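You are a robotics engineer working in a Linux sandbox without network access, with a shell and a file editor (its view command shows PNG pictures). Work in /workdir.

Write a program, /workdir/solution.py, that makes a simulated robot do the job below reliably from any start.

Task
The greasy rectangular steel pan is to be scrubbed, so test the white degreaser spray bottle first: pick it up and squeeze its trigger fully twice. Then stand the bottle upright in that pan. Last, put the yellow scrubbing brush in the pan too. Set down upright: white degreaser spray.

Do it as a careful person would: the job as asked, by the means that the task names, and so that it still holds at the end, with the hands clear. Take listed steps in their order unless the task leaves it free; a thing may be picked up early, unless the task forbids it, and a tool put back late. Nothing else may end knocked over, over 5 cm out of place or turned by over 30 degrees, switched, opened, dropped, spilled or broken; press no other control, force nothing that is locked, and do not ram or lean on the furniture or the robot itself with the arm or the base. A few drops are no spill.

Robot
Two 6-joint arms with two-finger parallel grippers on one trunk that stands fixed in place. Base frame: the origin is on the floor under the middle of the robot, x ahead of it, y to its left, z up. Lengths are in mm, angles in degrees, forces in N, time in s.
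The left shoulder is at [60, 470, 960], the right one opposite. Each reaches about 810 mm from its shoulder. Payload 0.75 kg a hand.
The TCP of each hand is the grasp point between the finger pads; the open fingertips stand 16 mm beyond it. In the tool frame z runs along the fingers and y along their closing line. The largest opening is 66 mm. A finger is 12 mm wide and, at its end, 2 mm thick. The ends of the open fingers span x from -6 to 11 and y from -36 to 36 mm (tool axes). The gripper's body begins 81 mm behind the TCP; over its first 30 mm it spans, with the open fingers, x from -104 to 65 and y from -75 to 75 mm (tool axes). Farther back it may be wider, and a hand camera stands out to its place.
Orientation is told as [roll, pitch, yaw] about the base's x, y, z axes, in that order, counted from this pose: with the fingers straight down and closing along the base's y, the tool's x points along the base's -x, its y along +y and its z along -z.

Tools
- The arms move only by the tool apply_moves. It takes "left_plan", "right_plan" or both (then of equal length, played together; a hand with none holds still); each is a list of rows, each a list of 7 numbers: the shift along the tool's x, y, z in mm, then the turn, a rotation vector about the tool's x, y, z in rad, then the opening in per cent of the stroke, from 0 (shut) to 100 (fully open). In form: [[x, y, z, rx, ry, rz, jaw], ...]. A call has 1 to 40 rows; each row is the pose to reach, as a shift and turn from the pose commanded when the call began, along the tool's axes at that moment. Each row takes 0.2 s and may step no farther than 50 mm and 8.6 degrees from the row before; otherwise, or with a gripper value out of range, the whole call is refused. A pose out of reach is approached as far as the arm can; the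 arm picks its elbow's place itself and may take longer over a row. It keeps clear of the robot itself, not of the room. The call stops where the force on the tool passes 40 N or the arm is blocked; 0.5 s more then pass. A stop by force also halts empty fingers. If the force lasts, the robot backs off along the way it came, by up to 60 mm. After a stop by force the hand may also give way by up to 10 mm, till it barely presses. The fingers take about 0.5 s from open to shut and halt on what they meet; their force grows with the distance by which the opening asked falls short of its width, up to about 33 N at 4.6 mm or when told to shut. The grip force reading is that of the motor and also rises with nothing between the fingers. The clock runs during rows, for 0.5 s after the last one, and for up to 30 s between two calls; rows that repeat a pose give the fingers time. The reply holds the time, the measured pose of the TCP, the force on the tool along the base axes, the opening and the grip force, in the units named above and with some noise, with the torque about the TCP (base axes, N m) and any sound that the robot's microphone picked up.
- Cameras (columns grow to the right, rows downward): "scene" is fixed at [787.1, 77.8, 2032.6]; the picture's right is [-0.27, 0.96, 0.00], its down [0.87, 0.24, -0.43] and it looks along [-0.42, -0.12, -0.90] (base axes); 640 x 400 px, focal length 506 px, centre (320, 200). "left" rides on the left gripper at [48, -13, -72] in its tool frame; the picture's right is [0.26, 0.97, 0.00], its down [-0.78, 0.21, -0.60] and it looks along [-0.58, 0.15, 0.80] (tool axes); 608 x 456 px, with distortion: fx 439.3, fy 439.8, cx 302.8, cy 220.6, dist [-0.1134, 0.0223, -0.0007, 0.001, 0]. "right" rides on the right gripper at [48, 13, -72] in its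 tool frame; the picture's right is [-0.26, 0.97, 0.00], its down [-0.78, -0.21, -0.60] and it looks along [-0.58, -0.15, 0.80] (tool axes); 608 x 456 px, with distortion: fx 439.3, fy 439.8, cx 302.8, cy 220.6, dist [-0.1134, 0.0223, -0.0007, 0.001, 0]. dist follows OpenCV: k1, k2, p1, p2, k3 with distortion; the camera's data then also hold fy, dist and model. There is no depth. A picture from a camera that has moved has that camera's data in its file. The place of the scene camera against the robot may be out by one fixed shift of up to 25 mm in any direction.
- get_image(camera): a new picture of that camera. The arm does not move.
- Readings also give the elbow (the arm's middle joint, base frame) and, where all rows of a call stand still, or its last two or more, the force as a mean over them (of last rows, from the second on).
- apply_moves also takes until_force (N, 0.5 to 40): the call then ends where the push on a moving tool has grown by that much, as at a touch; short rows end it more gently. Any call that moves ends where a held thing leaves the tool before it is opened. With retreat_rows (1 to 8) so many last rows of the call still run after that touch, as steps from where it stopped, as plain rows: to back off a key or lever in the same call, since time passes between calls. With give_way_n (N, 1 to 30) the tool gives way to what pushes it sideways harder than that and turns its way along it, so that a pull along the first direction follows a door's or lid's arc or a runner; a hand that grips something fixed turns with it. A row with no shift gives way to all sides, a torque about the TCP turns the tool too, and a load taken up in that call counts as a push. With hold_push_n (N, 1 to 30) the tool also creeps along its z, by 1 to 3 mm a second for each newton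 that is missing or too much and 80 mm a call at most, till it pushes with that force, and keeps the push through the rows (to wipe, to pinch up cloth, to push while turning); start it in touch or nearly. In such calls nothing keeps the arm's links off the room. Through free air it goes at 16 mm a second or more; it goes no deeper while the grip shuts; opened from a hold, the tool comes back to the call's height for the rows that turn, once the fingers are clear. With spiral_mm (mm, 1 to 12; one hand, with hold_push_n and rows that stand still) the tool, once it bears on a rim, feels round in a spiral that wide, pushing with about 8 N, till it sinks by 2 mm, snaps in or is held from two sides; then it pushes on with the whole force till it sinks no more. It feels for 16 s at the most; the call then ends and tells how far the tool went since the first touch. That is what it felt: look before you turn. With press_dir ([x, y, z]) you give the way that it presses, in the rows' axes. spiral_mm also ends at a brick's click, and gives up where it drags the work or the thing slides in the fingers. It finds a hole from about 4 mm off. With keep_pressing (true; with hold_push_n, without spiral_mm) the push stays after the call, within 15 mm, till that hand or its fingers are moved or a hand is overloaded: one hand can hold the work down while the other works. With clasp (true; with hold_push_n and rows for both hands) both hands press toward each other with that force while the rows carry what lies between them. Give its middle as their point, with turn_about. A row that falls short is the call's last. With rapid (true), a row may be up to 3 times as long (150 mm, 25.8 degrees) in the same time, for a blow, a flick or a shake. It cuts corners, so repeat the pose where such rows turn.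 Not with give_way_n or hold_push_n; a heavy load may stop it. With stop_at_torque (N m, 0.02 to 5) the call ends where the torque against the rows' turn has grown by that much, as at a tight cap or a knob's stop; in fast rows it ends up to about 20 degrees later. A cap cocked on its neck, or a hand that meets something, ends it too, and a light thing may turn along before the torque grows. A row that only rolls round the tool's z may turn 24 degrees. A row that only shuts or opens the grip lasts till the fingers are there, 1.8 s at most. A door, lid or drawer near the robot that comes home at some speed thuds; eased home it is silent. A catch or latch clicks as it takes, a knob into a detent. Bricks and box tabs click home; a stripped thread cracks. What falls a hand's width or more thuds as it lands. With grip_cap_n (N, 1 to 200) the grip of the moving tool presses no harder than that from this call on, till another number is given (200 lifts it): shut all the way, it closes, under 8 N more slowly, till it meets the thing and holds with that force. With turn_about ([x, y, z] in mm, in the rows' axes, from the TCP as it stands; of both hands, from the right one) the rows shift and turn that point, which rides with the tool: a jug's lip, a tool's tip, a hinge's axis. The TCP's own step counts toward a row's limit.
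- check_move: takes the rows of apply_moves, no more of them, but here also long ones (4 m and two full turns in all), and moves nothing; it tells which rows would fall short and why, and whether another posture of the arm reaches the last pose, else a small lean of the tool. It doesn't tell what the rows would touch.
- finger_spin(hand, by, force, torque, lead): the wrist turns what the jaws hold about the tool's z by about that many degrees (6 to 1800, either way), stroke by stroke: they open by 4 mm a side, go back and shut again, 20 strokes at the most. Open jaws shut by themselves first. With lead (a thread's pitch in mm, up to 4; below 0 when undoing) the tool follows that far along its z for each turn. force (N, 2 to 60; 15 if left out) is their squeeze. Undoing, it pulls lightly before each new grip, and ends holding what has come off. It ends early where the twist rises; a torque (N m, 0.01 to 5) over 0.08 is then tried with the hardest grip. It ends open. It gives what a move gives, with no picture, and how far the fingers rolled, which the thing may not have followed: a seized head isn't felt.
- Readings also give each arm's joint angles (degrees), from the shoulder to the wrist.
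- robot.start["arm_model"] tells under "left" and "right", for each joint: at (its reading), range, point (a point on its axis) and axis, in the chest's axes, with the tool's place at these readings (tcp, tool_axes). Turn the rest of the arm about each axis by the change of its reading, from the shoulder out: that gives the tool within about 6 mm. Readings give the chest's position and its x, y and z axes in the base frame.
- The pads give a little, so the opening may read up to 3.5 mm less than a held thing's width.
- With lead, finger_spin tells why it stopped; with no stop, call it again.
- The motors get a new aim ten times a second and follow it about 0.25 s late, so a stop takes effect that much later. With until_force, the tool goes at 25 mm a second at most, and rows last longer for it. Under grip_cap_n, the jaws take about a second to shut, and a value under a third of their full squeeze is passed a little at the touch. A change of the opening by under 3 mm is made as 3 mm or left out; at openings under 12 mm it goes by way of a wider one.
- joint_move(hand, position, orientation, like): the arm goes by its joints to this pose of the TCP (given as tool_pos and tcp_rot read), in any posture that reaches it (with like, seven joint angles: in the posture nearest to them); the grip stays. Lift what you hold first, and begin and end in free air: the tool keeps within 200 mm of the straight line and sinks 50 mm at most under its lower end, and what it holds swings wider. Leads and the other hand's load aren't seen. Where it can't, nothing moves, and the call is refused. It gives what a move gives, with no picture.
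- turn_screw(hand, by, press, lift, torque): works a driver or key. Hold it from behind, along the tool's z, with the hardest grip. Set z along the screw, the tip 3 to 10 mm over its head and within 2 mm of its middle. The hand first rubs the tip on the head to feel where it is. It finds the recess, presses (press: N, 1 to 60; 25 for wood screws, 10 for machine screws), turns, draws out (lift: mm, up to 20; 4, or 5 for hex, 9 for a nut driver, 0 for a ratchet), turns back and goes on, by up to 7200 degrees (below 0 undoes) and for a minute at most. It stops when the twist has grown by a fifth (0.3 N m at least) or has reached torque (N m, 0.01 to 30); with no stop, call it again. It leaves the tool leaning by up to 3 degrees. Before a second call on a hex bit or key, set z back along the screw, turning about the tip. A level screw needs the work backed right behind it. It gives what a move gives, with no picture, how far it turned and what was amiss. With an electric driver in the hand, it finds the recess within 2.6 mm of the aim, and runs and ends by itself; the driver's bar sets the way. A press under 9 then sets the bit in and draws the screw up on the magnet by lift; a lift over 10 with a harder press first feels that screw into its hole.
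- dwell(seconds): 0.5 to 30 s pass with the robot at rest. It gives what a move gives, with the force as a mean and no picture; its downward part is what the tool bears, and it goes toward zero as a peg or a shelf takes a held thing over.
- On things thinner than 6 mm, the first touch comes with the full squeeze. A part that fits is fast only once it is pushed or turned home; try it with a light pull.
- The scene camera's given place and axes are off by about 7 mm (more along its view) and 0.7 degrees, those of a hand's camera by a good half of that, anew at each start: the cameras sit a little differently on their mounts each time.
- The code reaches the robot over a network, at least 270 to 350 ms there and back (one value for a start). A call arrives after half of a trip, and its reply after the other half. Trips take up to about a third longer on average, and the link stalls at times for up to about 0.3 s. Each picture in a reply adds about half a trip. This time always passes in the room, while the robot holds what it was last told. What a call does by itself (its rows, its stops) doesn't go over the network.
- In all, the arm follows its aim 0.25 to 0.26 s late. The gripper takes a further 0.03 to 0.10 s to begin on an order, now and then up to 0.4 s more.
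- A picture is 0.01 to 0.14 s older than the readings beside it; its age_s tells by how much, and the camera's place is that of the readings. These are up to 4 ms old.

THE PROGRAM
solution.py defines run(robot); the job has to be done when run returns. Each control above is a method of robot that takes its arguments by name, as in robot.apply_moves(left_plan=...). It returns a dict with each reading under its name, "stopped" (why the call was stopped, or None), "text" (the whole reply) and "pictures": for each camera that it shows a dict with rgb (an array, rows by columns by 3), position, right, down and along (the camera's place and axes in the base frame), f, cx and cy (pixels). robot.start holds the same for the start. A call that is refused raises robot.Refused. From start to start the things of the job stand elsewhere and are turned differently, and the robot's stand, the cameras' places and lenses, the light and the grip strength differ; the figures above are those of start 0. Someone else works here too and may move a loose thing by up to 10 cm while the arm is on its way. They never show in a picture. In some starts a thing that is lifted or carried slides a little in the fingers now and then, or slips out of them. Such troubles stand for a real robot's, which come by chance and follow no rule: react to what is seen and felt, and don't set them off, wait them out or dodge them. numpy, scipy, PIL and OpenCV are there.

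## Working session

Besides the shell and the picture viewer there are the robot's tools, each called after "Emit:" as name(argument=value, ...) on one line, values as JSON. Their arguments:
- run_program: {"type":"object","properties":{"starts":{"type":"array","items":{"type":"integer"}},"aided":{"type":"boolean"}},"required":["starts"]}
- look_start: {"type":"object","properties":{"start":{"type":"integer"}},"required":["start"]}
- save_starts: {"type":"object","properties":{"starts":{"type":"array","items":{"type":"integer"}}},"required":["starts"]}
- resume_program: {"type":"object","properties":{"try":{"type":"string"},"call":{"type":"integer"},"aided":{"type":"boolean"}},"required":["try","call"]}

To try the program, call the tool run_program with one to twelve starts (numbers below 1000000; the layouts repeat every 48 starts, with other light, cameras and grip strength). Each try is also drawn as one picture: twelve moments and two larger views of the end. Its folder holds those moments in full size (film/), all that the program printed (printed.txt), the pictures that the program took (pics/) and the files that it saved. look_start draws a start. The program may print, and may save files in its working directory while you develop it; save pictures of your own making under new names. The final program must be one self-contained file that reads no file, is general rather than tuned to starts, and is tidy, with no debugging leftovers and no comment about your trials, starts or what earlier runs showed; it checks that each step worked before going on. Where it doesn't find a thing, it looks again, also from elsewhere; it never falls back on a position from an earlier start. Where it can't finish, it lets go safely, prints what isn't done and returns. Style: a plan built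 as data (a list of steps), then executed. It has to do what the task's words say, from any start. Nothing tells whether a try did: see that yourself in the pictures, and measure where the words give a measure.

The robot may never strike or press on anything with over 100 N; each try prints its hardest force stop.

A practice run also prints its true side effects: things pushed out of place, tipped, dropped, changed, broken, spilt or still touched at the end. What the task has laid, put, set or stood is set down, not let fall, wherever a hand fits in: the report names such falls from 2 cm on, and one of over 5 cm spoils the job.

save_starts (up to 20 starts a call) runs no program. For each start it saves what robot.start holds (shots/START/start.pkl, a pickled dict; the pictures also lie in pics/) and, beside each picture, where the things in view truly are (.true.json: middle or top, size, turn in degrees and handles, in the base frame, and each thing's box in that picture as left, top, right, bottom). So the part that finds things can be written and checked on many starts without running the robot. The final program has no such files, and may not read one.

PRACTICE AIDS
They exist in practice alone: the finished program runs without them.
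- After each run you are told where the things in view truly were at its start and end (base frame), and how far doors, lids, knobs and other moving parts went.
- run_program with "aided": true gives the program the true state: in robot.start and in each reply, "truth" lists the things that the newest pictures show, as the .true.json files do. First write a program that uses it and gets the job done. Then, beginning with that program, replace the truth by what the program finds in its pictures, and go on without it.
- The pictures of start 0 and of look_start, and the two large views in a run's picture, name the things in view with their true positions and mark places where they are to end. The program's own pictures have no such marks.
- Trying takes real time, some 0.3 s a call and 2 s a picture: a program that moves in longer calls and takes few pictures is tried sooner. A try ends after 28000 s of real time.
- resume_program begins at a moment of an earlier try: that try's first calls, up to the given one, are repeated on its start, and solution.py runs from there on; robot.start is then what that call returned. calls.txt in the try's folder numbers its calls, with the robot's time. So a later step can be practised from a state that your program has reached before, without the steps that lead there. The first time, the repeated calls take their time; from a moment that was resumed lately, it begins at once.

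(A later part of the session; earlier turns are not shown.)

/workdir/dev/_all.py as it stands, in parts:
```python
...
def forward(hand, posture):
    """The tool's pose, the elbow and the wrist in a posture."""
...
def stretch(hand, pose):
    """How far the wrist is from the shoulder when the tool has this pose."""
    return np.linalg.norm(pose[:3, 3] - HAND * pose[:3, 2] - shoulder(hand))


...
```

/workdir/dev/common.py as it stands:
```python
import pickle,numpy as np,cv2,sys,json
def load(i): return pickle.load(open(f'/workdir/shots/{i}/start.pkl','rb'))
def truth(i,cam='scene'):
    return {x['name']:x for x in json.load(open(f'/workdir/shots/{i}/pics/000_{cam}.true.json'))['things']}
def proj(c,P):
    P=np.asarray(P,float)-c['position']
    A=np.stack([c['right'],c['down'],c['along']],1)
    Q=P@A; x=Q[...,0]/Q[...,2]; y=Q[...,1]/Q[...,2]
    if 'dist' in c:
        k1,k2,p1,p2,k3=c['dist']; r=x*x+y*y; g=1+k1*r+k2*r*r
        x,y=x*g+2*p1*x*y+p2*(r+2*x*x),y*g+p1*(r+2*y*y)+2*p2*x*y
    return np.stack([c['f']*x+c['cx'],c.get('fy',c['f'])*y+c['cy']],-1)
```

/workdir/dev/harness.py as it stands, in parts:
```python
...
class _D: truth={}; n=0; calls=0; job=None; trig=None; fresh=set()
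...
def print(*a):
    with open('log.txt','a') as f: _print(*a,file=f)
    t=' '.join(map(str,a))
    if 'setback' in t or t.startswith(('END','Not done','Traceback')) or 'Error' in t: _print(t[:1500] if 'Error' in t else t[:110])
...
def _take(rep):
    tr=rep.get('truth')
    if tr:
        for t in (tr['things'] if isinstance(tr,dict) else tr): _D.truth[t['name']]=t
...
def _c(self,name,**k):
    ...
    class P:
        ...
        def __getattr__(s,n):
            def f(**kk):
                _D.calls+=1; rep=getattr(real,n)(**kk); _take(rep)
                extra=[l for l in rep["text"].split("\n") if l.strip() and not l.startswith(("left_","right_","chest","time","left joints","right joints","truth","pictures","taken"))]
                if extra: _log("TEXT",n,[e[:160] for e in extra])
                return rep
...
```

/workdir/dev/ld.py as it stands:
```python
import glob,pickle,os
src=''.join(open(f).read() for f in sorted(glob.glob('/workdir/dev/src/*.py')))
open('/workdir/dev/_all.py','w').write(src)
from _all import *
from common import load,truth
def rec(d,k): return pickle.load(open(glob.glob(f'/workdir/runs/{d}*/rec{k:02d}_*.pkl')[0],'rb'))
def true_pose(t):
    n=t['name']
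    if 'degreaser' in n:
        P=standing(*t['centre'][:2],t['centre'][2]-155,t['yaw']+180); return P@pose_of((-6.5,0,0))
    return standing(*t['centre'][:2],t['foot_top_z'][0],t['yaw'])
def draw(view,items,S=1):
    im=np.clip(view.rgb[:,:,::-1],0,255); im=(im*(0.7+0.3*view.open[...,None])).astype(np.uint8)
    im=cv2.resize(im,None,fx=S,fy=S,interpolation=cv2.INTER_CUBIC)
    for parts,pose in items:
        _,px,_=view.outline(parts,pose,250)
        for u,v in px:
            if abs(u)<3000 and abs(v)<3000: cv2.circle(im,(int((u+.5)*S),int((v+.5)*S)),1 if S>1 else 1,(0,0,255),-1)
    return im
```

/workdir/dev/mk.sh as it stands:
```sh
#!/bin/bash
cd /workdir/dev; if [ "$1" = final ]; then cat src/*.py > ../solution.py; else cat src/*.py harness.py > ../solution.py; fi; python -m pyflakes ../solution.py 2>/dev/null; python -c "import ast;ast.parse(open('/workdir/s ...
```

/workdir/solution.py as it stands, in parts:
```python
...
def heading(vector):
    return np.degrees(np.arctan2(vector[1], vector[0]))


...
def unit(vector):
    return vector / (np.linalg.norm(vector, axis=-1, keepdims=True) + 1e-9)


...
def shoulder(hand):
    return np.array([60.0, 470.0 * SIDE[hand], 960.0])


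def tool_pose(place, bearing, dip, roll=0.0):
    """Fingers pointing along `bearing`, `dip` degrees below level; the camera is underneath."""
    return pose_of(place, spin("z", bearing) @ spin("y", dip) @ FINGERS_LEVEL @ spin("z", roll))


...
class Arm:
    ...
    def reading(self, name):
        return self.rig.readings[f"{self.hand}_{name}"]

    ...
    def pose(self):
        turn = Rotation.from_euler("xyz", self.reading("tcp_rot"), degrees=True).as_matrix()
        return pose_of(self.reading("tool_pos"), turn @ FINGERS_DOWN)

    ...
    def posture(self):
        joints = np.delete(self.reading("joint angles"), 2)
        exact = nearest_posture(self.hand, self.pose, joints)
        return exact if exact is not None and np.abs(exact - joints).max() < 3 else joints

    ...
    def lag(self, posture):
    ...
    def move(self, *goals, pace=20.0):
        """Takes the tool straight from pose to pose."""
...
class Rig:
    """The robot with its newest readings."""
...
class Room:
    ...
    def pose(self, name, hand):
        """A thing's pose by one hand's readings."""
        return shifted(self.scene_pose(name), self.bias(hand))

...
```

Emit:
run_program(starts=[0,1,2,3,4,5,6,7], aided=true)

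```text
start 0: the program ran to its end; ended at 274 s after 117 calls; force stops 0; side effects: none; picture: runs/019_start0/film.png
truly, at the start (base frame, mm): white degreaser spray middle [590.0, -339.0, 1010.0], turned 122.0 degrees; degreaser trigger middle [608.0, -367.0, 1120.0], turned to -0.0 degrees (shut 0.0, open 22.0); gastro pan top [430.0, 70.0, 859.0], turned -146.0 degrees; scrubbing brush middle [424.0, -193.0, 897.0], turned 2.0 degrees; steam pan middle [430.0, 70.0, 905.0], turned -146.0 degrees; sponge middle [700.0, 455.0, 871.0]
truly, at the end (base frame, mm): white degreaser spray middle [531.0, 80.0, 1014.0], turned 170.0 degrees; degreaser trigger middle [564.0, 74.0, 1124.0], turned to -0.0 degrees (shut 0.0, open 22.0); scrubbing brush middle [409.0, 37.0, 901.0], turned 78.0 degrees; steam pan middle [430.0, 70.0, 905.0], turned -146.0 degrees
truly, parts that move: degreaser trigger turns from 0 (shut) to 22 (open) degrees: -0 at the start, -0 to 22 on the way, -0 at the end; utensil drawer slides from 0 (shut) to 400 (open) mm: 0 at the start, 0 to 0 on the way, 0 at the end; sanitiser pump slides from 0 (shut) to 20 (open) mm: -0 at the start, -0 to -0 on the way, -0 at the end
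END calls 117 pics 32 t 273.5 cpu 19

start 1: the program ran to its end; ended at 378 s after 157 calls; force stops 1, the hardest at 40 N; side effects: none; picture: runs/019_start1/film.png
truly, at the start (base frame, mm): white degreaser spray middle [566.0, -232.0, 1010.0], turned -138.0 degrees; degreaser trigger middle [591.0, -209.0, 1120.0], turned to -0.0 degrees (shut 0.0, open 22.0); gastro pan top [452.0, 109.0, 859.0], turned 137.0 degrees; scrubbing brush middle [336.0, -367.0, 897.0], turned 118.0 degrees; steam pan middle [452.0, 109.0, 905.0], turned 137.0 degrees; sponge middle [700.0, 505.0, 871.0]
truly, at the end (base frame, mm): white degreaser spray middle [486.0, 18.0, 1014.0], turned -158.0 degrees; degreaser trigger middle [517.0, 31.0, 1124.0], turned to -0.0 degrees (shut 0.0, open 22.0); scrubbing brush middle [466.0, 129.0, 901.0], turned 154.0 degrees; steam pan middle [452.0, 109.0, 905.0], turned 137.0 degrees
truly, parts that move: degreaser trigger turns from 0 (shut) to 22 (open) degrees: -0 at the start, -0 to 21.8 on the way, -0 at the end; utensil drawer slides from 0 (shut) to 400 (open) mm: 0 at the start, 0 to 0 on the way, 0 at the end; sanitiser pump slides from 0 (shut) to 20 (open) mm: -0 at the start, -0 to -0 on the way, -0 at the end; dish soap pump slides from 0 (shut) to 20 (open) mm: -0 at the start, -0 to -0 on the way, -0 at the end
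  setback: a move was stopped: stopped in row 5 (right hand): the force on the tool passed its limit at 40 N (
END calls 157 pics 43 t 377.9 cpu 26

start 2: the program ran to its end; ended at 306 s after 137 calls; force stops 1, the hardest at 40 N; side effects: none; picture: runs/019_start2/film.png
truly, at the start (base frame, mm): white degreaser spray middle [427.0, -38.0, 1010.0], turned -140.0 degrees; degreaser trigger middle [453.0, -16.0, 1120.0], turned to -0.0 degrees (shut 0.0, open 22.0); gastro pan top [404.0, 328.0, 859.0], turned -16.0 degrees; scrubbing brush middle [320.0, -192.0, 897.0], turned 176.0 degrees; steam pan middle [404.0, 328.0, 905.0], turned -16.0 degrees; baked-on ramekin middle [549.0, -450.0, 878.0], turned -90.0 degrees
truly, at the end (base frame, mm): white degreaser spray middle [490.0, 258.0, 1014.0], turned -152.0 degrees; gastro pan top [404.0, 328.0, 859.0], turned -16.0 degrees; scrubbing brush middle [383.0, 356.0, 901.0], turned 12.0 degrees; steam pan middle [404.0, 328.0, 905.0], turned -16.0 degrees
truly, parts that move: degreaser trigger turns from 0 (shut) to 22 (open) degrees: -0 at the start, -0 to 22 on the way, -0 at the end; utensil drawer slides from 0 (shut) to 400 (open) mm: 0 at the start, 0 to 0 on the way, 0 at the end; towel drawer slides from 0 (shut) to 400 (open) mm: 0 at the start, 0 to 0 on the way, 0 at the end
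  setback: a move was stopped: stopped in row 12 (left hand): the force on the tool passed its limit at 40 N (
END calls 137 pics 39 t 305.1 cpu 26

start 3: the program ran to its end; ended at 244 s after 111 calls; force stops 0; side effects: none; picture: runs/019_start3/film.png
truly, at the start (base frame, mm): white degreaser spray middle [414.0, -267.0, 1010.0], turned -175.0 degrees; degreaser trigger middle [448.0, -264.0, 1120.0], turned to -0.0 degrees (shut 0.0, open 22.0); gastro pan top [382.0, 81.0, 859.0], turned 98.0 degrees; scrubbing brush middle [301.0, -257.0, 897.0], turned 91.0 degrees; steam pan middle [382.0, 81.0, 905.0], turned 98.0 degrees; sponge middle [700.0, 505.0, 871.0]; carrot end middle [596.0, -125.0, 863.0], turned -10.0 degrees
truly, at the end (base frame, mm): white degreaser spray middle [427.0, 155.0, 1014.0], turned -178.0 degrees; degreaser trigger middle [461.0, 156.0, 1124.0], turned to -0.0 degrees (shut 0.0, open 22.0); scrubbing brush middle [369.0, 49.0, 901.0], turned 111.0 degrees; steam pan middle [382.0, 81.0, 905.0], turned 98.0 degrees; baked-on ramekin middle [491.0, -650.0, 878.0], turned -90.0 degrees
truly, parts that move: degreaser trigger turns from 0 (shut) to 22 (open) degrees: -0 at the start, -0 to 22 on the way, -0 at the end; utensil drawer slides from 0 (shut) to 400 (open) mm: 0 at the start, 0 to 0 on the way, 0 at the end
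END calls 111 pics 33 t 243.8 cpu 20

start 4: the program ran to its end; ended at 195 s after 82 calls; force stops 6, the hardest at 40 N; side effects: degreaser is still touched; degreaser does not stay where it was left; picture: runs/019_start4/film.png
truly, at the start (base frame, mm): white degreaser spray middle [550.0, -284.0, 1010.0], turned -37.0 degrees; degreaser trigger middle [523.0, -264.0, 1120.0], turned to -0.0 degrees (shut 0.0, open 22.0); gastro pan top [372.0, 129.0, 859.0], turned 175.0 degrees; scrubbing brush middle [315.0, -194.0, 897.0], turned -93.0 degrees; steam pan middle [372.0, 129.0, 905.0], turned 175.0 degrees; baked-on ramekin middle [501.0, -650.0, 878.0], turned -90.0 degrees; sponge middle [700.0, 505.0, 871.0]
truly, at the end (base frame, mm): white degreaser spray middle [442.0, 142.0, 1106.0], turned -70.0 degrees; degreaser trigger middle [433.0, 178.0, 1215.0], turned to -0.0 degrees (shut 0.0, open 22.0); scrubbing brush middle [315.0, -194.0, 897.0], turned -93.0 degrees; steam pan middle [372.0, 129.0, 905.0], turned 175.0 degrees; stock pot lid middle [731.0, 40.0, 1069.0], turned 0.0 degrees; stock pot middle [731.0, 40.0, 951.0], turned 0.0 degrees; carrot end middle [606.0, -125.0, 863.0], turned -10.0 degrees
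truly, parts that move: degreaser trigger turns from 0 (shut) to 22 (open) degrees: -0 at the start, -0 to 22 on the way, -0 at the end; sanitiser pump slides from 0 (shut) to 20 (open) mm: -0 at the start, -0 to -0 on the way, -0 at the end; dish soap pump slides from 0 (shut) to 20 (open) mm: -0 at the start, -0 to -0 on the way, -0 at the end; utensil drawer slides from 0 (shut) to 400 (open) mm: 0 at the start, 0 to 0 on the way, 0 at the end
  setback: a move was stopped: stopped in row 5 (right hand): the force on the tool passed its limit at 40 N (
  setback: a move was stopped: stopped in row 6 (right hand): the force on the tool passed its limit at 40 N (
  setback: a move was stopped: stopped in row 5 (right hand): the force on the tool passed its limit at 40 N (
  setback: a move was stopped: stopped in row 6 (right hand): the arm was blocked; the commanded pose is now t
  setback: a move was stopped: stopped in row 6 (right hand): the force on the tool passed its limit at 40 N (
  setback: a move was stopped: stopped in row 3 (right hand): the force on the tool passed its limit at 40 N (
  setback: a move was stopped: stopped in row 7 (right hand): the force on the tool passed its limit at 40 N (
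Not done: stand the bottle upright in the pan; pick up the brush; put the brush in the pan; take the hands cle
END calls 82 pics 32 t 194.5 cpu 32

start 5: the program ran to its end; ended at 259 s after 114 calls; force stops 0; side effects: none; picture: runs/019_start5/film.png
truly, at the start (base frame, mm): white degreaser spray middle [572.0, -6.0, 1010.0], turned 178.0 degrees; degreaser trigger middle [606.0, -8.0, 1120.0], turned to -0.0 degrees (shut 0.0, open 22.0); gastro pan top [482.0, 307.0, 859.0], turned -167.0 degrees; scrubbing brush middle [368.0, -175.0, 897.0], turned -59.0 degrees; steam pan middle [482.0, 307.0, 905.0], turned -167.0 degrees
truly, at the end (base frame, mm): white degreaser spray middle [565.0, 375.0, 1014.0], turned -153.0 degrees; gastro pan top [482.0, 307.0, 859.0], turned -167.0 degrees; scrubbing brush middle [494.0, 281.0, 901.0], turned -9.0 degrees; steam pan middle [482.0, 307.0, 905.0], turned -167.0 degrees
truly, parts that move: degreaser trigger turns from 0 (shut) to 22 (open) degrees: -0 at the start, -0 to 22 on the way, -0 at the end; utensil drawer slides from 0 (shut) to 400 (open) mm: 0 at the start, 0 to 0 on the way, 0 at the end; dish soap pump slides from 0 (shut) to 20 (open) mm: -0 at the start, -0 to -0 on the way, -0 at the end; sanitiser pump slides from 0 (shut) to 20 (open) mm: -0 at the start, -0 to -0 on the way, -0 at the end
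  setback: a move was stopped: stopped in row 12 (left hand): the arm was blocked; the commanded pose is now t
END calls 114 pics 32 t 258.6 cpu 22

start 6: the program ran to its end; ended at 177 s after 76 calls; force stops 6, the hardest at 40 N; side effects: degreaser is still touched; degreaser does not stay where it was left; picture: runs/019_start6/film.png
truly, at the start (base frame, mm): white degreaser spray middle [569.0, -347.0, 1010.0], turned 150.0 degrees; degreaser trigger middle [598.0, -364.0, 1120.0], turned to -0.0 degrees (shut 0.0, open 22.0); gastro pan top [470.0, -29.0, 859.0], turned 0.0 degrees; scrubbing brush middle [397.0, -257.0, 897.0], turned -31.0 degrees; steam pan middle [470.0, -29.0, 905.0], turned 0.0 degrees; sponge middle [700.0, 455.0, 871.0]
truly, at the end (base frame, mm): white degreaser spray middle [361.0, 191.0, 1035.0], turned -134.0 degrees; degreaser trigger middle [393.0, 232.0, 1137.0], turned to -0.0 degrees (shut 0.0, open 22.0); gastro pan top [470.0, -29.0, 859.0], turned 0.0 degrees; scrubbing brush middle [397.0, -257.0, 897.0], turned -31.0 degrees; steam pan middle [470.0, -29.0, 905.0], turned 0.0 degrees
truly, parts that move: degreaser trigger turns from 0 (shut) to 22 (open) degrees: -0 at the start, -0 to 21.9 on the way, -0 at the end; dish soap pump slides from 0 (shut) to 20 (open) mm: -0 at the start, -0 to -0 on the way, -0 at the end; sanitiser pump slides from 0 (shut) to 20 (open) mm: -0 at the start, -0 to -0 on the way, -0 at the end; utensil drawer slides from 0 (shut) to 400 (open) mm: 0 at the start, 0 to 0 on the way, 0 at the end
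  setback: a move was stopped: stopped in row 12 (right hand): the force on the tool passed its limit at 40 N 
  setback: a move was stopped: stopped in row 8 (right hand): the arm was blocked; the commanded pose is now t
  setback: a move was stopped: stopped in row 4 (right hand): the force on the tool passed its limit at 40 N (
  setback: a move was stopped: stopped in row 5 (right hand): the force on the tool passed its limit at 40 N (
  setback: a move was stopped: stopped in row 5 (right hand): the force on the tool passed its limit at 40 N (
  setback: a move was stopped: stopped in row 6 (right hand): the force on the tool passed its limit at 40 N (
  setback: a move was stopped: stopped in row 5 (right hand): the force on the tool passed its limit at 40 N (
Not done: stand the bottle upright in the pan; pick up the brush; put the brush in the pan; take the hands cle
END calls 76 pics 32 t 176.8 cpu 26

start 7: the program ran to its end; ended at 366 s after 157 calls; force stops 0; side effects: none; picture: runs/019_start7/film.png
truly, at the start (base frame, mm): white degreaser spray middle [561.0, -135.0, 1010.0], turned -23.0 degrees; degreaser trigger middle [530.0, -121.0, 1120.0], turned to -0.0 degrees (shut 0.0, open 22.0); gastro pan top [371.0, 182.0, 859.0], turned 87.0 degrees; scrubbing brush middle [337.0, -120.0, 897.0], turned 110.0 degrees; steam pan middle [371.0, 182.0, 905.0], turned 87.0 degrees; baked-on ramekin middle [580.0, -515.0, 878.0], turned -90.0 degrees
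truly, at the end (base frame, mm): white degreaser spray middle [323.0, 119.0, 1014.0], turned -19.0 degrees; gastro pan top [371.0, 182.0, 859.0], turned 87.0 degrees; scrubbing brush middle [413.0, 218.0, 901.0], turned -77.0 degrees; steam pan middle [371.0, 182.0, 905.0], turned 87.0 degrees
truly, parts that move: degreaser trigger turns from 0 (shut) to 22 (open) degrees: -0 at the start, -0 to 22 on the way, -0 at the end; sanitiser pump slides from 0 (shut) to 20 (open) mm: -0 at the start, -0 to -0 on the way, -0 at the end; utensil drawer slides from 0 (shut) to 400 (open) mm: 0 at the start, 0 to 0 on the way, 0 at the end; dish soap pump slides from 0 (shut) to 20 (open) mm: -0 at the start, -0 to -0 on the way, -0 at the end
END calls 157 pics 40 t 365.1 cpu 24
```

```bash
cd /workdir/runs; for s in 1 2 4 5 6; do echo "== $s"; grep -m1 -B4 -A3 "setback" 019_start$s/log.txt | cut -c1-330; done; grep -h "carried to" 019_start4/log.txt 019_start6/log.txt; grep -h SHUT 019_start*/log.txt | awk '{print $4,$NF}' | tr '\n' ';'; sed -n 48,54p 019_start4/calls.txt | cut -c1-300
```

```text
== 1
   [60 t176] carried to [480.3  14.4 990.1] yaw 20 err 2.6 open 30.5 q [ 53.  20.  80.  37. -23. -39.]
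   [61 t176] #22 survey brush [ 340. -355.  855.] 117 err [ 4.  11.7] pan [459. 121. 855.] 137 err [ 6.5 12.3]
   [61 t176] over pan sc 0.72 seen 0.56 bias [ -6.3 -15.7   0.5] believed [-82.8  47.4 134.6] true [476.   14.6 983. ] yaw 22 tilt 2 inpan [-81.9  52.7 128. ]
   [64 t181] TEXT apply_moves ['stops so far: 1, the hardest at 40 N', 'stopped in row 5 (right hand): the force on the tool passed its limit at 40 N (the readings are from after the stop); the commanded pose is now the measured one']
  setback: a move was stopped: stopped in row 5 (right hand): the force on the tool passed its limit at 40 N (the readings are from after the stop); the commanded pose is now the measured one
   [65 t182] #23 survey brush [ 340. -355.  855.] 117 err [ 4.  11.7] pan [459. 121. 855.] 137 err [ 6.5 12.3]
stand the bottle upright in the pan
   [66 t182] #24 survey brush [ 340. -355.  855.] 117 err [ 4.  11.7] pan [459. 121. 855.] 137 err [ 6.5 12.3]
== 2
   [10 t21] #5 l bottle sc 0.87 seen 0.46 col 1.00 d [ 1.4 -0.3 -0.6] dyaw 0 tilt 1.7 tcp [-28.   73.  220.8]
   [12 t25] #6 l bottle sc 0.84 seen 0.61 col 1.00 d [ 0.9 -0.2 -1.2] dyaw 0 tilt 1.7 tcp [-14.8  39.1 217.4]
   [14 t29] #7 l bottle sc 0.78 seen 0.59 col 1.00 d [ 0.1 -0.1 -0.6] dyaw 0 tilt 1.8 tcp [  1.5  -3.  215.4]
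   [17 t33] TEXT apply_moves ['stops so far: 1, the hardest at 40 N', 'stopped in row 12 (left hand): the force on the tool passed its limit at 40 N (the readings are from after the stop); the commanded pose is now the measured one']
  setback: a move was stopped: stopped in row 12 (left hand): the force on the tool passed its limit at 40 N (the readings are from after the stop); the commanded pose is now the measured one
   [18 t36] #8 survey brush [ 343. -198.  855.] 175 err [23.3 -6.2] pan [427. 328. 855.] 163 err [23.3 -0.1]
bring the free hand to the trigger
   [19 t36] TEXT apply_moves ['stops so far: 1, the hardest at 40 N']
== 4
stand the bottle upright in the pan
   [51 t117] #20 survey brush [ 348. -180.  855.] -93 err [32.8 14.1] pan [408. 144. 855.] -5 err [36.4 14.6]
   [51 t117] route right 3 legs
   [53 t122] TEXT apply_moves ['stops so far: 1, the hardest at 40 N', 'stopped in row 5 (right hand): the force on the tool passed its limit at 40 N (the readings are from after the stop); the commanded pose is now the measured one']
  setback: a move was stopped: stopped in row 5 (right hand): the force on the tool passed its limit at 40 N (the readings are from after the stop); the commanded pose is now the measured one
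   [54 t124] #21 survey brush [ 348. -180.  855.] -93 err [32.8 14.1] pan [408. 144. 855.] -5 err [36.4 14.6]
stand the bottle upright in the pan
   [55 t124] #22 survey brush [ 348. -180.  855.] -93 err [32.8 14.1] pan [408. 144. 855.] -5 err [36.4 14.6]
== 5
   [14 t25] #5 l bottle sc 0.80 seen 0.52 col 1.00 d [-2.1 -1.2  0. ] dyaw -0 tilt 6.2 tcp [-45.4  61.1 216.2]
   [16 t29] #6 l bottle sc 0.85 seen 0.50 col 1.00 d [-0.7 -1.  -1. ] dyaw -0 tilt 6.5 tcp [-25.1  32.  217.2]
   [18 t33] #7 l bottle sc 0.86 seen 0.36 col 1.00 d [-0.6 -0.5  0.1] dyaw 0 tilt 6.6 tcp [  1.8  -2.7 215.6]
   [21 t37] TEXT apply_moves ['stops so far: 1', 'stopped in row 12 (left hand): the arm was blocked; the commanded pose is now the measured one']
  setback: a move was stopped: stopped in row 12 (left hand): the arm was blocked; the commanded pose is now the measured one
   [22 t40] #8 survey brush [ 351. -194.  855.] -59 err [-16.8 -18.9] pan [466. 293. 855.] 13 err [-16.1 -14. ]
bring the free hand to the trigger
   [23 t40] TEXT apply_moves ['stops so far: 1']
== 6
   [20 t37] picked right bottle open 32.2 grip [  4.   0. 215.] bias [-22.8  29.5   2. ] true [ 563.4 -344.8  901. ] yaw -30 tilt 1
bring the free hand to the trigger
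   [20 t37] route right 3 legs
   [24 t57] TEXT apply_moves ['stops so far: 1, the hardest at 40 N', 'stopped in row 12 (right hand): the force on the tool passed its limit at 40 N (the readings are from after the stop); the commanded pose is now the measured on']
  setback: a move was stopped: stopped in row 12 (right hand): the force on the tool passed its limit at 40 N (the readings are from after the stop); the commanded pose is now the measured one
   [25 t60] #9 survey brush [ 420. -267.  855.] -31 err [23.1 -9.8] pan [494. -37. 855.] -0 err [23.9 -8.2]
bring the free hand to the trigger
   [26 t60] TEXT apply_moves ['stops so far: 1, the hardest at 40 N']
   [22 t50] carried to [329.5 100.  991.3] yaw 150 err 0.6 open 32.0 q [  54.   22.   76.  114.   39. -114.]
   [27 t68] carried to [329.9 199.1 909.8] yaw 50 err 2.3 open 32.2 q [ 67.  39.  63.  -7. -20.   9.]
50.2 22.0;50.2 22.0;51.0 21.3;50.5 21.8;50.2 22.0;49.2 22.0;49.7 22.0;50.6 22.0;50.8 22.0;50.6 22.0;50.2 22.0;50.7 22.0;50.1 21.7;49.9 21.9;50.5 22.0;50.5 22.0;48 110.6 s apply_moves
49 114.4 s apply_moves
50 116.7 s joint_move
51 117.0 s get_image
52 122.3 s apply_moves
53 124.0 s apply_moves
54 124.4 s get_image
```

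```bash
cd /workdir/dev; cat > t5.py <<'EOF'
from ld import *
import sys
np.set_printoptions(suppress=True,precision=1,linewidth=200)
for d in sys.argv[1:]:
  print(d)
  for f in sorted(glob.glob(f'/workdir/runs/{d}/rec*_scene.pkl')):
    r=pickle.load(open(f,'rb'))
    for h,(held,g) in r['held'].items():
        if held=='bottle':
            R=r['read']; q=np.delete(R[h+'_joint angles'],2); P=forward(h,q)[0]; t=r['truth']['white degreaser spray']
            print(' ',r['call'],h[0],'q',q.round(),'tcp',np.array(R[h+'_tool_pos']).round(),f'st {stretch(h,P):.0f} F',R[h+'_wrist_force'],'T',R[h+'_torque'],'o',R[h+'_opening'],'tilt',t['tilt'])
EOF
python t5.py 019_start4 019_start6 019_start1 019_start2 019_start5 | awk '!s[$4$5$6$7$8$9]++' | cut -c1-190; grep -A40 "^stand" ../runs/019_start6/log.txt | grep -v survey | grep -v "^stand\|setback" | head -8 | cut -c1-170
```

```text
019_start4
  19 r q [  -2.   28.   82.   99.   88. -110.] tcp [ 560. -289. 1123.] st 494 F [0.8, -0.7, -15.7] T [0.31, -0.11, 0.3] o 32.0 tilt 1
  38 r q [  55.   21.   76.  114.   40. -114.] tcp [ 322.  104. 1212.] st 511 F [3.0, 7.8, -8.6] T [-0.23, -0.14, -0.3] o 31.8 tilt 1
  51 r q [  54.   21.   76.  114.   40. -114.] tcp [ 325.  100. 1217.] st 511 F [2.8, 3.2, -6.6] T [-0.09, -0.05, -0.11] o 31.8 tilt 1
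  54 r q [  55.   20.   70.  102.   31. -100.] tcp [ 339.  104. 1240.] st 527 F [-12.1, -14.4, -10.9] T [0.1, 0.12, -0.32] o 31.8 tilt 3
  57 r q [  56.   20.   74.  102.   23. -100.] tcp [ 356.  104. 1208.] st 518 F [-5.7, -6.7, -4.9] T [0.12, 0.1, -0.39] o 31.8 tilt 7
  64 r q [  59.   36.   56. -134.   13.  134.] tcp [ 453.  133. 1182.] st 560 F [-0.4, 1.7, -1.0] T [0.19, 0.0, -0.14] o 31.8 tilt 1
  69 r q [  59.   36.   56. -132.   12.  131.] tcp [ 454.  134. 1179.] st 560 F [0.5, 2.0, -1.3] T [0.27, -0.04, -0.24] o 31.8 tilt 2
  74 r q [  59.   36.   56. -132.   13.  131.] tcp [ 457.  134. 1174.] st 560 F [-2.6, -1.8, -1.9] T [0.31, -0.15, -0.31] o 31.8 tilt 1
  79 r q [  59.   37.   56. -131.   13.  131.] tcp [ 457.  135. 1174.] st 561 F [-2.1, -0.3, -1.8] T [0.3, -0.1, -0.32] o 31.8 tilt 1
  20 r q [ 28.   7. 114.  46. -52. -36.] tcp [ 568. -329. 1119.] st 376 F [-0.4, 0.8, -20.6] T [-0.07, -0.45, -0.25] o 32.2 tilt 1
  25 r q [ 68.  38.  50. -26.  -5.  26.] tcp [ 331.  209. 1188.] st 571 F [0.6, -14.1, -4.5] T [0.42, -0.12, 0.19] o 32.2 tilt 1
  43 r q [ 68.  40.  63.  -7. -20.   9.] tcp [ 328.  207. 1116.] st 546 F [-1.4, -3.0, -4.3] T [-0.23, 0.2, 0.1] o 32.2 tilt 2
  61 r q [ 67.  40.  57. -13. -12.  15.] tcp [ 335.  213. 1130.] st 559 F [2.3, 5.2, 0.3] T [-0.42, 0.09, -0.1] o 32.0 tilt 4
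  65 r q [ 67.  41.  51. -37.  -4.  39.] tcp [ 344.  213. 1150.] st 571 F [1.4, -5.4, -1.2] T [0.16, -0.16, 0.09] o 31.5 tilt 4
  68 r q [ 67.  41.  52. -35.  -4.  36.] tcp [ 345.  213. 1135.] st 568 F [1.8, -5.4, -1.2] T [0.38, -0.26, 0.25] o 31.5 tilt 6
  71 r q [ 67.  41.  53. -33.  -4.  35.] tcp [ 346.  213. 1121.] st 565 F [-0.4, 2.9, -2.9] T [0.26, -0.14, 0.09] o 31.5 tilt 7
  74 r q [ 66.  41.  54. -31.  -4.  32.] tcp [ 354.  210. 1105.] st 563 F [1.5, -6.6, -1.6] T [0.44, -0.27, 0.24] o 31.5 tilt 9
  19 r q [  9.  17.  99. -63. -62.  52.] tcp [ 562. -232. 1128.] st 436 F [0.8, -2.0, -18.5] T [0.02, -0.2, 0.39] o 32.1 tilt 0
  40 r q [ 38.  -2. 126. -51. -59.  39.] tcp [ 328.  -92. 1120.] st 325 F [-4.4, 1.1, -5.1] T [0.16, 0.1, 0.33] o 30.7 tilt 1
  56 r q [ 38.  -2. 126. -51. -58.  38.] tcp [ 332.  -94. 1118.] st 325 F [-1.1, -0.4, -7.0] T [0.01, -0.11, 0.12] o 30.5 tilt 1
  61 r q [ 53.  20.  79.  37. -23. -39.] tcp [ 483.   19. 1207.] st 502 F [1.5, -1.0, -0.9] T [-0.18, 0.08, 0.21] o 30.5 tilt 2
  65 r q [ 53.  19.  81.  36. -22. -38.] tcp [ 482.   19. 1198.] st 498 F [1.2, 1.5, -2.4] T [0.2, -0.34, -0.18] o 30.5 tilt 1
  71 r q [ 53.  20.  80.  37. -22. -38.] tcp [ 483.   19. 1200.] st 500 F [-1.7, -1.2, -16.6] T [-0.03, -0.04, 0.02] o 30.5 tilt 1
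  83 r q [ 53.  27.  93.  20. -42. -19.] tcp [ 480.   15. 1086.] st 459 F [-1.6, -4.8, 2.4] T [0.2, -0.42, -0.06] o 29.5 tilt 3
  18 l q [ 65.  29.  88.  54. -46. -47.] tcp [ 427.  -51. 1077.] st 476 F [0.4, 0.2, -1.8] T [-0.15, -0.48, 0.24] o 32.1 tilt 4
  36 l q [ 45.  12. 105. -56. -57.  50.] tcp [ 331.   -2. 1137.] st 413 F [5.9, -6.3, -10.8] T [0.06, 0.16, -0.38] o 32.1 tilt 8
  44 l q [ 46.  12. 105. -56. -58.  50.] tcp [ 328.   -3. 1140.] st 413 F [1.9, -4.6, -10.5] T [-0.15, 0.05, -0.43] o 32.1 tilt 8
  49 l q [ 45.  12. 105. -56. -58.  49.] tcp [ 329.   -1. 1142.] st 413 F [2.6, -2.8, -8.2] T [0.12, -0.03, -0.07] o 32.1 tilt 8
  53 l q [ 19. -14. 121. -42. -34.  41.] tcp [ 467.  256. 1207.] st 348 F [5.4, -3.9, -14.1] T [0.18, 0.36, 0.36] o 32.1 tilt 6
  64 l q [ 19.  -0. 136. -25. -58.  19.] tcp [ 466.  257. 1080.] st 283 F [-2.9, 0.9, 7.4] T [0.42, 0.24, -0.01] o 31.9 tilt 5
  22 l q [ 39.  37.  73. -26. -25.  31.] tcp [ 585.   -4. 1075.] st 521 F [-0.2, 1.3, -1.8] T [-0.22, -0.34, -0.22] o 32.2 tilt 4
  40 l q [ 45.   2. 119. -47. -52.  44.] tcp [ 325.   46. 1136.] st 358 F [3.8, -6.6, -9.7] T [0.06, 0.05, 0.01] o 32.2 tilt 3
  49 l q [ 45.   1. 119. -47. -52.  45.] tcp [ 324.   46. 1140.] st 358 F [2.4, -5.1, -8.2] T [0.04, 0.11, 0.05] o 32.2 tilt 2
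  55 l q [ 44.   1. 119. -47. -52.  45.] tcp [ 326.   48. 1140.] st 358 F [0.8, -1.4, -7.9] T [0.05, -0.05, -0.04] o 32.2 tilt 2
  59 l q [  2.  -6. 112. -37. -29.  42.] tcp [ 564.  391. 1207.] st 387 F [2.3, 0.3, -16.3] T [-0.03, 0.04, 0.11] o 32.0 tilt 1
  71 l q [  2.   8. 125. -21. -54.  22.] tcp [ 564.  390. 1074.] st 330 F [-1.9, -0.4, 6.1] T [-0.23, -0.1, -0.04] o 32.0 tilt 2
   [57 t136] TEXT apply_moves ['stops so far: 1, the hardest at 40 N']
   [58 t140] TEXT joint_move ['stops so far: 1, the hardest at 40 N']
   [59 t142] route right 2 legs
   [60 t142] TEXT apply_moves ['stops so far: 2, the hardest at 40 N', 'stopped in row 8 (right hand): the arm was blocked; the commanded pose is now the measured one']
   [62 t147] route right 3 legs
   [63 t147] TEXT apply_moves ['stops so far: 2, the hardest at 40 N']
   [64 t154] TEXT apply_moves ['stops so far: 3, the hardest at 40 N', 'stopped in row 4 (right hand): the force on the tool passed its limit at 40 N (the readings are fr
   [66 t156] route right 2 legs
```

```bash
cd /workdir/dev; python - <<'EOF'
s=open('harness.py').read()
s=s.replace("rep=getattr(real,n)(**kk); _take(rep)","""rep=getattr(real,n)(**kk); _take(rep)
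                with open('calls.pkl','ab') as fh: _pk.dump((_D.calls,n,kk,{a:b for a,b in rep.items() if a not in('pictures','truth','arm_model')},{h:(a.held,a.lead,a.sense) for h,a in self.arms.items()}),fh)""")
s=s.replace('"truth","pictures","taken"))]','"truth","pictures","taken","stops so far"))]')
open('harness.py','w').write(s)
EOF
./mk.sh; cat >> ../solution.py <<'EOF'
MOST_SETBACKS=0
EOF
```

```text
(no output)
```

Emit:
run_program(starts=[2,5])

```text
start 2: the program ran to its end; ended at 36 s after 17 calls; force stops 1, the hardest at 40 N; side effects: degreaser is still touched; picture: runs/020_start2/film.png
truly, at the start (base frame, mm): white degreaser spray middle [427.0, -38.0, 1010.0], turned -140.0 degrees; degreaser trigger middle [453.0, -16.0, 1120.0], turned to -0.0 degrees (shut 0.0, open 22.0); gastro pan top [404.0, 328.0, 859.0], turned -16.0 degrees; scrubbing brush middle [320.0, -192.0, 897.0], turned 176.0 degrees; steam pan middle [404.0, 328.0, 905.0], turned -16.0 degrees; baked-on ramekin middle [549.0, -450.0, 878.0], turned -90.0 degrees
truly, at the end (base frame, mm): white degreaser spray middle [430.0, -42.0, 1013.0], turned -140.0 degrees; degreaser trigger middle [460.0, -27.0, 1123.0], turned to -0.0 degrees (shut 0.0, open 22.0); gastro pan top [404.0, 328.0, 859.0], turned -16.0 degrees; scrubbing brush middle [320.0, -192.0, 897.0], turned 176.0 degrees; steam pan middle [404.0, 328.0, 905.0], turned -16.0 degrees; carrot end middle [654.0, 75.0, 863.0], turned -10.0 degrees; carrot end middle [694.0, 60.0, 863.0], turned -90.0 degrees; carrot end middle [719.0, 20.0, 863.0], turned -50.0 degrees; utensil drawer middle [469.0, -155.0, 704.0], slid to 0.0 (shut 0.0, open 400.0); steel scourer middle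 [709.0, -250.0, 872.0], turned -90.0 degrees
truly, parts that move: degreaser trigger turns from 0 (shut) to 22 (open) degrees: -0 at the start, -0 to -0 on the way, -0 at the end; utensil drawer slides from 0 (shut) to 400 (open) mm: 0 at the start, 0 to 0 on the way, 0 at the end
  setback: a move was stopped: stopped in row 12 (left hand): the force on the tool passed its limit at 40 N (
Not done: bring the free hand to the trigger; squeeze the trigger fully; squeeze the trigger fully again; stan
END calls 17 pics 7 t 36.3 cpu 7

start 5: the program ran to its end; ended at 40 s after 21 calls; force stops 0; side effects: degreaser is still touched; picture: runs/020_start5/film.png
truly, at the start (base frame, mm): white degreaser spray middle [572.0, -6.0, 1010.0], turned 178.0 degrees; degreaser trigger middle [606.0, -8.0, 1120.0], turned to -0.0 degrees (shut 0.0, open 22.0); gastro pan top [482.0, 307.0, 859.0], turned -167.0 degrees; scrubbing brush middle [368.0, -175.0, 897.0], turned -59.0 degrees; steam pan middle [482.0, 307.0, 905.0], turned -167.0 degrees
truly, at the end (base frame, mm): white degreaser spray middle [577.0, -9.0, 1014.0], turned 179.0 degrees; degreaser trigger middle [615.0, -15.0, 1122.0], turned to -0.0 degrees (shut 0.0, open 22.0); gastro pan top [482.0, 307.0, 859.0], turned -167.0 degrees; scrubbing brush middle [368.0, -175.0, 897.0], turned -59.0 degrees; steam pan middle [482.0, 307.0, 905.0], turned -167.0 degrees; carrot end middle [718.0, 75.0, 863.0], turned -10.0 degrees; carrot end middle [758.0, 60.0, 863.0], turned -90.0 degrees; carrot end middle [783.0, 20.0, 863.0], turned -50.0 degrees; dish soap pump middle [881.0, -50.0, 1074.0], slid to -0.0 (shut 0.0, open 20.0); dish soap bottle middle [900.0, -50.0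, 947.0], turned -90.0 degrees; sanitiser pump middle [881.0, -210.0, 1074.0], slid to -0.0 (shut 0.0, open 20.0); steel scourer middle [773.0, -250.0, 872.0], turned -90.0 degrees; stock pot lid middle [843.0, 240.0, 1069.0], turned 0.0 degrees; stock pot middle [843.0, 240.0, 951.0], turned 0.0 degrees; sanitiser bottle middle [900.0, -210.0, 947.0], turned -90.0 degrees
truly, parts that move: degreaser trigger turns from 0 (shut) to 22 (open) degrees: -0 at the start, -0 to -0 on the way, -0 at the end; utensil drawer slides from 0 (shut) to 400 (open) mm: 0 at the start, 0 to 0 on the way, 0 at the end; dish soap pump slides from 0 (shut) to 20 (open) mm: -0 at the start, -0 to -0 on the way, -0 at the end; sanitiser pump slides from 0 (shut) to 20 (open) mm: -0 at the start, -0 to -0 on the way, -0 at the end
  setback: a move was stopped: stopped in row 12 (left hand): the arm was blocked; the commanded pose is now t
Not done: bring the free hand to the trigger; squeeze the trigger fully; squeeze the trigger fully again; stan
END calls 21 pics 7 t 40.0 cpu 7
```

```bash
cd /workdir/dev; cat >> ld.py <<'EOF'

def calls(d):
    out=[]
    with open(glob.glob(f'/workdir/runs/{d}*/calls.pkl')[0],'rb') as f:
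        while True:
            try: out.append(pickle.load(f))
            except EOFError: return out
EOF
python - <<'EOF'
from ld import *
np.set_printoptions(suppress=True,precision=2,linewidth=200)
for d in('020_start2','020_start5'):
    C=calls(d)
    for c in C[-3:]:
        R=c[3]; print(c[0],c[1],R['time_s'],R['left_tool_pos'],R['left_tcp_rot'],R['left_wrist_force'],R['left_opening'],R['left_grasp_force'],'lead',c[4]['left'][1])
    print(np.array(c[2]['left_plan'])); print(R['text'][:600])
EOF
```

```text
15 apply_moves 31.4 [420.5, -44.1, 1073.1] [-170.2, -81.2, 140.0] [-6.0, 10.9, 2.7] 42.0 0.1 lead [-0.12 -0.42 -0.84 -0.35  0.02 -0.2 ]
16 apply_moves 33.0 [421.0, -44.1, 1073.1] [-170.0, -81.2, 139.8] [-6.6, 13.0, 1.6] 32.1 33.7 lead [-0.12 -0.42 -0.84 -0.35  0.02 -0.2 ]
17 apply_moves 36.3 [426.3, -51.2, 1076.1] [176.1, -85.6, 154.2] [0.2, -1.1, -2.0] 32.1 32.5 lead [-0.12 -3.56 -1.12 -0.1  -0.13 -0.2 ]
[[-18.24   2.07   0.07  -0.    -0.02  -0.02   0.  ]
 [-36.48   4.15   0.13  -0.01  -0.05  -0.04   0.  ]
 [-40.89   4.19   0.65  -0.01  -0.05  -0.04   0.  ]
 [-46.1    4.24   1.23  -0.01  -0.05  -0.04   0.  ]
 [-52.52   4.3    1.96  -0.01  -0.05  -0.04   0.  ]
 [-59.99   4.37   2.81  -0.01  -0.05  -0.04   0.  ]
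 [-67.89   4.45   3.69  -0.01  -0.05  -0.04   0.  ]
 [-75.36   4.52   4.52  -0.01  -0.05  -0.04   0.  ]
 [-81.78   4.58   5.23  -0.01  -0.05  -0.04   0.  ]
 [-86.97   4.64   5.82  -0.01  -0.05  -0.04   0.  ]
 [-91.4    4.68   6.29  -0.01  -0.05  -0.04   0.  ]
 [-91.4    4.68   6.29  -0.01  -0.05  -0.04   0.  ]]
time_s: 36.3
left_tool_pos: [426.3, -51.2, 1076.1]
left_tcp_rot: [176.1, -85.6, 154.2]
left_wrist_force: [0.2, -1.1, -2.0]
left_torque: [-0.07, -0.4, 0.18]
left_opening: 32.1
left_grasp_force: 32.5
left_joint angles: [65.4, 28.7, 0.0, 87.8, 53.6, -46.3, -46.6]
left_elbow: [141.9, 291.9, 1194.9]
right_tool_pos: [204.3, -590.8, 1202.8]
right_tcp_rot: [-0.3, -27.2, -39.6]
right_wrist_force: [-1.7, -3.1, 2.7]
right_torque: [0.09, -0.01, 0.07]
right_opening: 66.0
right_grasp_force: 0.1
right_joint angles: [-39.7, -42.3, 0.0, 100.4, -0.2, 94.7, -0.2]
right_elbow: [-61.1, -369.1, 1222.0]
left joints 
19 apply_moves 35.0 [577.2, -0.1, 1069.2] [-138.9, -80.3, 88.6] [-10.8, 9.0, -0.5] 41.9 0.0 lead [ 0.12 -0.52 -0.88 -0.15 -0.03  0.2 ]
20 apply_moves 36.6 [578.8, 0.9, 1069.2] [-137.2, -80.1, 87.0] [-11.8, 10.5, 1.0] 32.0 31.3 lead [ 0.12 -0.52 -0.88 -0.15 -0.03  0.2 ]
21 apply_moves 40.0 [585.9, -4.8, 1073.8] [-115.4, -82.2, 65.8] [1.5, -0.6, -1.8] 32.0 31.2 lead [ 0.12 -3.97 -1.19 -0.1  -0.26  0.2 ]
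[[ -22.73   -3.52   -0.81    0.01   -0.03    0.01    0.  ]
 [ -45.47   -7.04   -1.62    0.01   -0.07    0.01    0.  ]
 [ -49.86   -7.62   -1.29    0.01   -0.07    0.01    0.  ]
 [ -55.04   -8.3    -0.94    0.01   -0.07    0.01    0.  ]
 [ -61.42   -9.14   -0.47    0.01   -0.07    0.01    0.  ]
 [ -68.86  -10.12    0.06    0.01   -0.07    0.01    0.  ]
 [ -76.71  -11.15    0.6     0.01   -0.07    0.01    0.  ]
 [ -84.14  -12.12    1.12    0.01   -0.07    0.01    0.  ]
 [ -90.52  -12.95    1.55    0.01   -0.07    0.01    0.  ]
 [ -95.67  -13.65    1.92    0.01   -0.07    0.01    0.  ]
 [-100.07  -14.2     2.2     0.01   -0.07    0.01    0.  ]
 [-100.07  -14.2     2.2     0.01   -0.07    0.01    0.  ]]
time_s: 40.0
left_tool_pos: [585.9, -4.8, 1073.8]
left_tcp_rot: [-115.4, -82.2, 65.8]
left_wrist_force: [1.5, -0.6, -1.8]
left_torque: [-0.16, -0.23, -0.13]
left_opening: 32.0
left_grasp_force: 31.2
left_joint angles: [39.2, 37.2, 0.0, 72.5, -24.6, -25.0, 30.1]
left_elbow: [236.9, 324.9, 1163.0]
right_tool_pos: [204.0, -591.4, 1202.9]
right_tcp_rot: [0.1, -27.1, -40.1]
right_wrist_force: [3.0, 1.1, 3.5]
right_torque: [-0.03, 0.13, -0.1]
right_opening: 65.9
right_grasp_force: 0.2
right_joint angles: [-40.3, -42.2, 0.0, 100.3, 0.2, 94.8, -0.2]
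right_elbow: [-59.9, -368.0, 1221.9]
left joints all
```

```bash
cd /workdir/dev; cat > ex10.py <<'EOF'
def run(robot):
    def go(rows,**k):
        r=robot.apply_moves(left_plan=rows,**k); b=[t for t in r.get('truth',[]) if 'spray' in t['name']]
        print(r['time_s'],r['left_tool_pos'],r['left_wrist_force'],r['left_torque'],r['left_opening'],(r['stopped'] or '')[:60])
    for k in range(11): go([[-5,0.2,0.3,0,0,0,0],[-10,0.4,0.6,0,0,0,0]])
    go([[0,0,0,0,0,0,0]]*3)
    for k in range(6): go([[5,-0.2,-0.3,0,0,0,0],[10,-0.4,-0.6,0,0,0,0]])
    go([[-10*k,0,0,0,0,0,0] for k in range(1,7)])
    go([[10*k,0,0,0,0,0,0] for k in range(1,7)])
    go([[-20*k,0,0,0,0,0,0] for k in range(1,4)]+[[-60,0,0,0,0,0,0]])
EOF
cp ex10.py ../solution.py
```

```text
(no output)
```

Emit:
resume_program(try="020_start2", call=16, aided=true)

```text
start 2: the program ran to its end; ended at 62 s after 21 calls; force stops 1, the hardest at 40 N; side effects: degreaser is still touched; picture: runs/021_start2/film.png
truly, at the start (base frame, mm): white degreaser spray middle [427.0, -38.0, 1010.0], turned -140.0 degrees; degreaser trigger middle [453.0, -16.0, 1120.0], turned to -0.0 degrees (shut 0.0, open 22.0); gastro pan top [404.0, 328.0, 859.0], turned -16.0 degrees; scrubbing brush middle [320.0, -192.0, 897.0], turned 176.0 degrees; steam pan middle [404.0, 328.0, 905.0], turned -16.0 degrees; baked-on ramekin middle [549.0, -450.0, 878.0], turned -90.0 degrees
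truly, at the end (base frame, mm): white degreaser spray middle [428.0, -44.0, 1013.0], turned -144.0 degrees; degreaser trigger middle [455.0, -32.0, 1124.0], turned to -0.0 degrees (shut 0.0, open 22.0); gastro pan top [404.0, 328.0, 859.0], turned -16.0 degrees; scrubbing brush middle [320.0, -192.0, 897.0], turned 176.0 degrees; steam pan middle [404.0, 328.0, 905.0], turned -16.0 degrees; carrot end middle [654.0, 75.0, 863.0], turned -10.0 degrees; carrot end middle [694.0, 60.0, 863.0], turned -90.0 degrees; carrot end middle [719.0, 20.0, 863.0], turned -50.0 degrees; utensil drawer middle [469.0, -155.0, 704.0], slid to 0.0 (shut 0.0, open 400.0); steel scourer middle [709.0, -250.0, 872.0], turned -90.0 degrees
truly, parts that move: degreaser trigger turns from 0 (shut) to 22 (open) degrees: -0 at the start, -0 to -0 on the way, -0 at the end; utensil drawer slides from 0 (shut) to 400 (open) mm: 0 at the start, 0 to 0 on the way, 0 at the end
34.2 [421.4, -45.0, 1073.3] [-2.4, 1.9, -3.4] [-0.36, -0.32, 0.22] 32.1 
35.5 [421.9, -45.8, 1073.4] [-1.6, -0.9, -6.5] [-0.43, -0.27, 0.23] 32.1 
36.7 [422.0, -46.0, 1073.4] [-0.3, -1.5, -10.9] [-0.41, -0.28, 0.18] 32.1 
37.9 [421.9, -46.2, 1073.5] [0.7, -2.9, -14.9] [-0.47, -0.32, 0.19] 32.1 
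39.2 [422.5, -46.5, 1074.1] [1.5, -3.4, -18.5] [-0.29, -0.41, 0.24] 32.1 
40.4 [422.9, -47.6, 1074.5] [3.9, -10.6, -22.2] [-0.27, -0.34, 0.23] 32.1 
41.6 [423.4, -49.1, 1075.2] [5.0, -13.5, -24.6] [-0.21, -0.38, 0.22] 32.1 
42.9 [424.2, -50.5, 1076.5] [7.4, -19.1, -27.5] [-0.22, -0.35, 0.23] 32.1 
44.5 [425.4, -50.9, 1075.7] [-0.1, -1.3, -2.0] [-0.15, -0.4, 0.24] 32.1 stopped in row 2 (left hand): the force on the tool passed i
45.7 [425.5, -51.7, 1075.0] [-2.4, 4.3, -7.0] [-0.4, -0.3, 0.29] 32.1 
47.0 [426.1, -53.3, 1075.3] [-3.1, 5.2, -11.1] [-0.34, -0.35, 0.28] 32.1 
48.4 [426.1, -53.4, 1075.4] [-3.0, 3.7, -9.7] [-0.19, -0.37, 0.29] 32.1 
49.6 [425.3, -54.0, 1076.7] [3.1, -5.8, -2.6] [0.07, 0.32, -0.32] 32.1 
50.9 [424.8, -51.8, 1074.7] [2.8, -2.8, -0.1] [0.1, 0.45, -0.27] 32.1 
52.1 [424.2, -50.8, 1074.7] [0.1, 0.1, 3.3] [0.17, 0.53, -0.27] 32.1 
53.3 [423.7, -50.0, 1074.5] [0.5, 0.4, 7.9] [0.16, 0.48, -0.27] 32.1 
54.5 [423.6, -50.0, 1074.5] [0.1, 2.1, 11.2] [0.18, 0.4, -0.24] 32.1 
55.8 [423.4, -49.3, 1074.6] [0.7, -1.9, 15.7] [0.26, 0.43, -0.2] 32.1 
57.8 [423.0, -53.4, 1074.7] [0.4, -1.0, -11.2] [-0.42, -0.34, 0.24] 32.1 
59.9 [422.4, -49.2, 1073.8] [0.6, -1.5, 15.3] [0.17, 0.51, -0.34] 31.9 
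61.5 [422.6, -53.9, 1074.3] [-0.6, 0.0, -10.9] [-0.52, -0.4, 0.28] 31.9
```

```bash
cd /workdir/dev; cat > ex11.py <<'EOF'
np.set_printoptions(suppress=True,precision=1,linewidth=200)
def run(robot):
    rig=Rig(robot); A=rig.arms[HANDX]; A.jaw=0; A.held="bottle"; A.sense=np.array([0,-1,-1,0,0,0.]); A.lead=A.lag(A.posture)
    b=heading(A.pose[:3,2]); u=unit((A.pose[:3,3]-shoulder(HANDX))*(1,1,0))
    def raw(d,n):
        v=A.pose[:3,:3].T@np.array(d,float)
        r=robot.apply_moves(**{HANDX+"_plan":[[*(v*k/n).tolist(),0,0,0,0] for k in range(1,n+1)]}); rig.readings.update(r); return r
    for R in REACH:
        try: A.move(tool_pose(shoulder(HANDX)+u*R+(0,0,215),heading(u),-8),pace=12)
        except Setback as e: print(e)
        raw((0,0,-30),3); z0=A.pose[2,3]; out=[f"F0 {A.reading('wrist_force')[2]}"]
        for k in range(5):
            r=raw((0,0,20),2); F=np.array(A.reading('wrist_force')); tau=(F@u*(A.pose[2,3]-960)-F[2]*np.hypot(*(A.pose[:3,3]-shoulder(HANDX))[:2]))/1000
            out.append(f"{A.pose[2,3]-z0:.0f}({tau:.1f})"+("STOP" if r['stopped'] else ""))
            if r['stopped']: break
        print(R,A.posture.round(),*out)
EOF
cat src/[a-f]*.py ex11.py > ../solution.py; echo 'HANDX="right"; REACH=[450,520,570,610,650,690]' >> ../solution.py
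```

```text
(no output)
```

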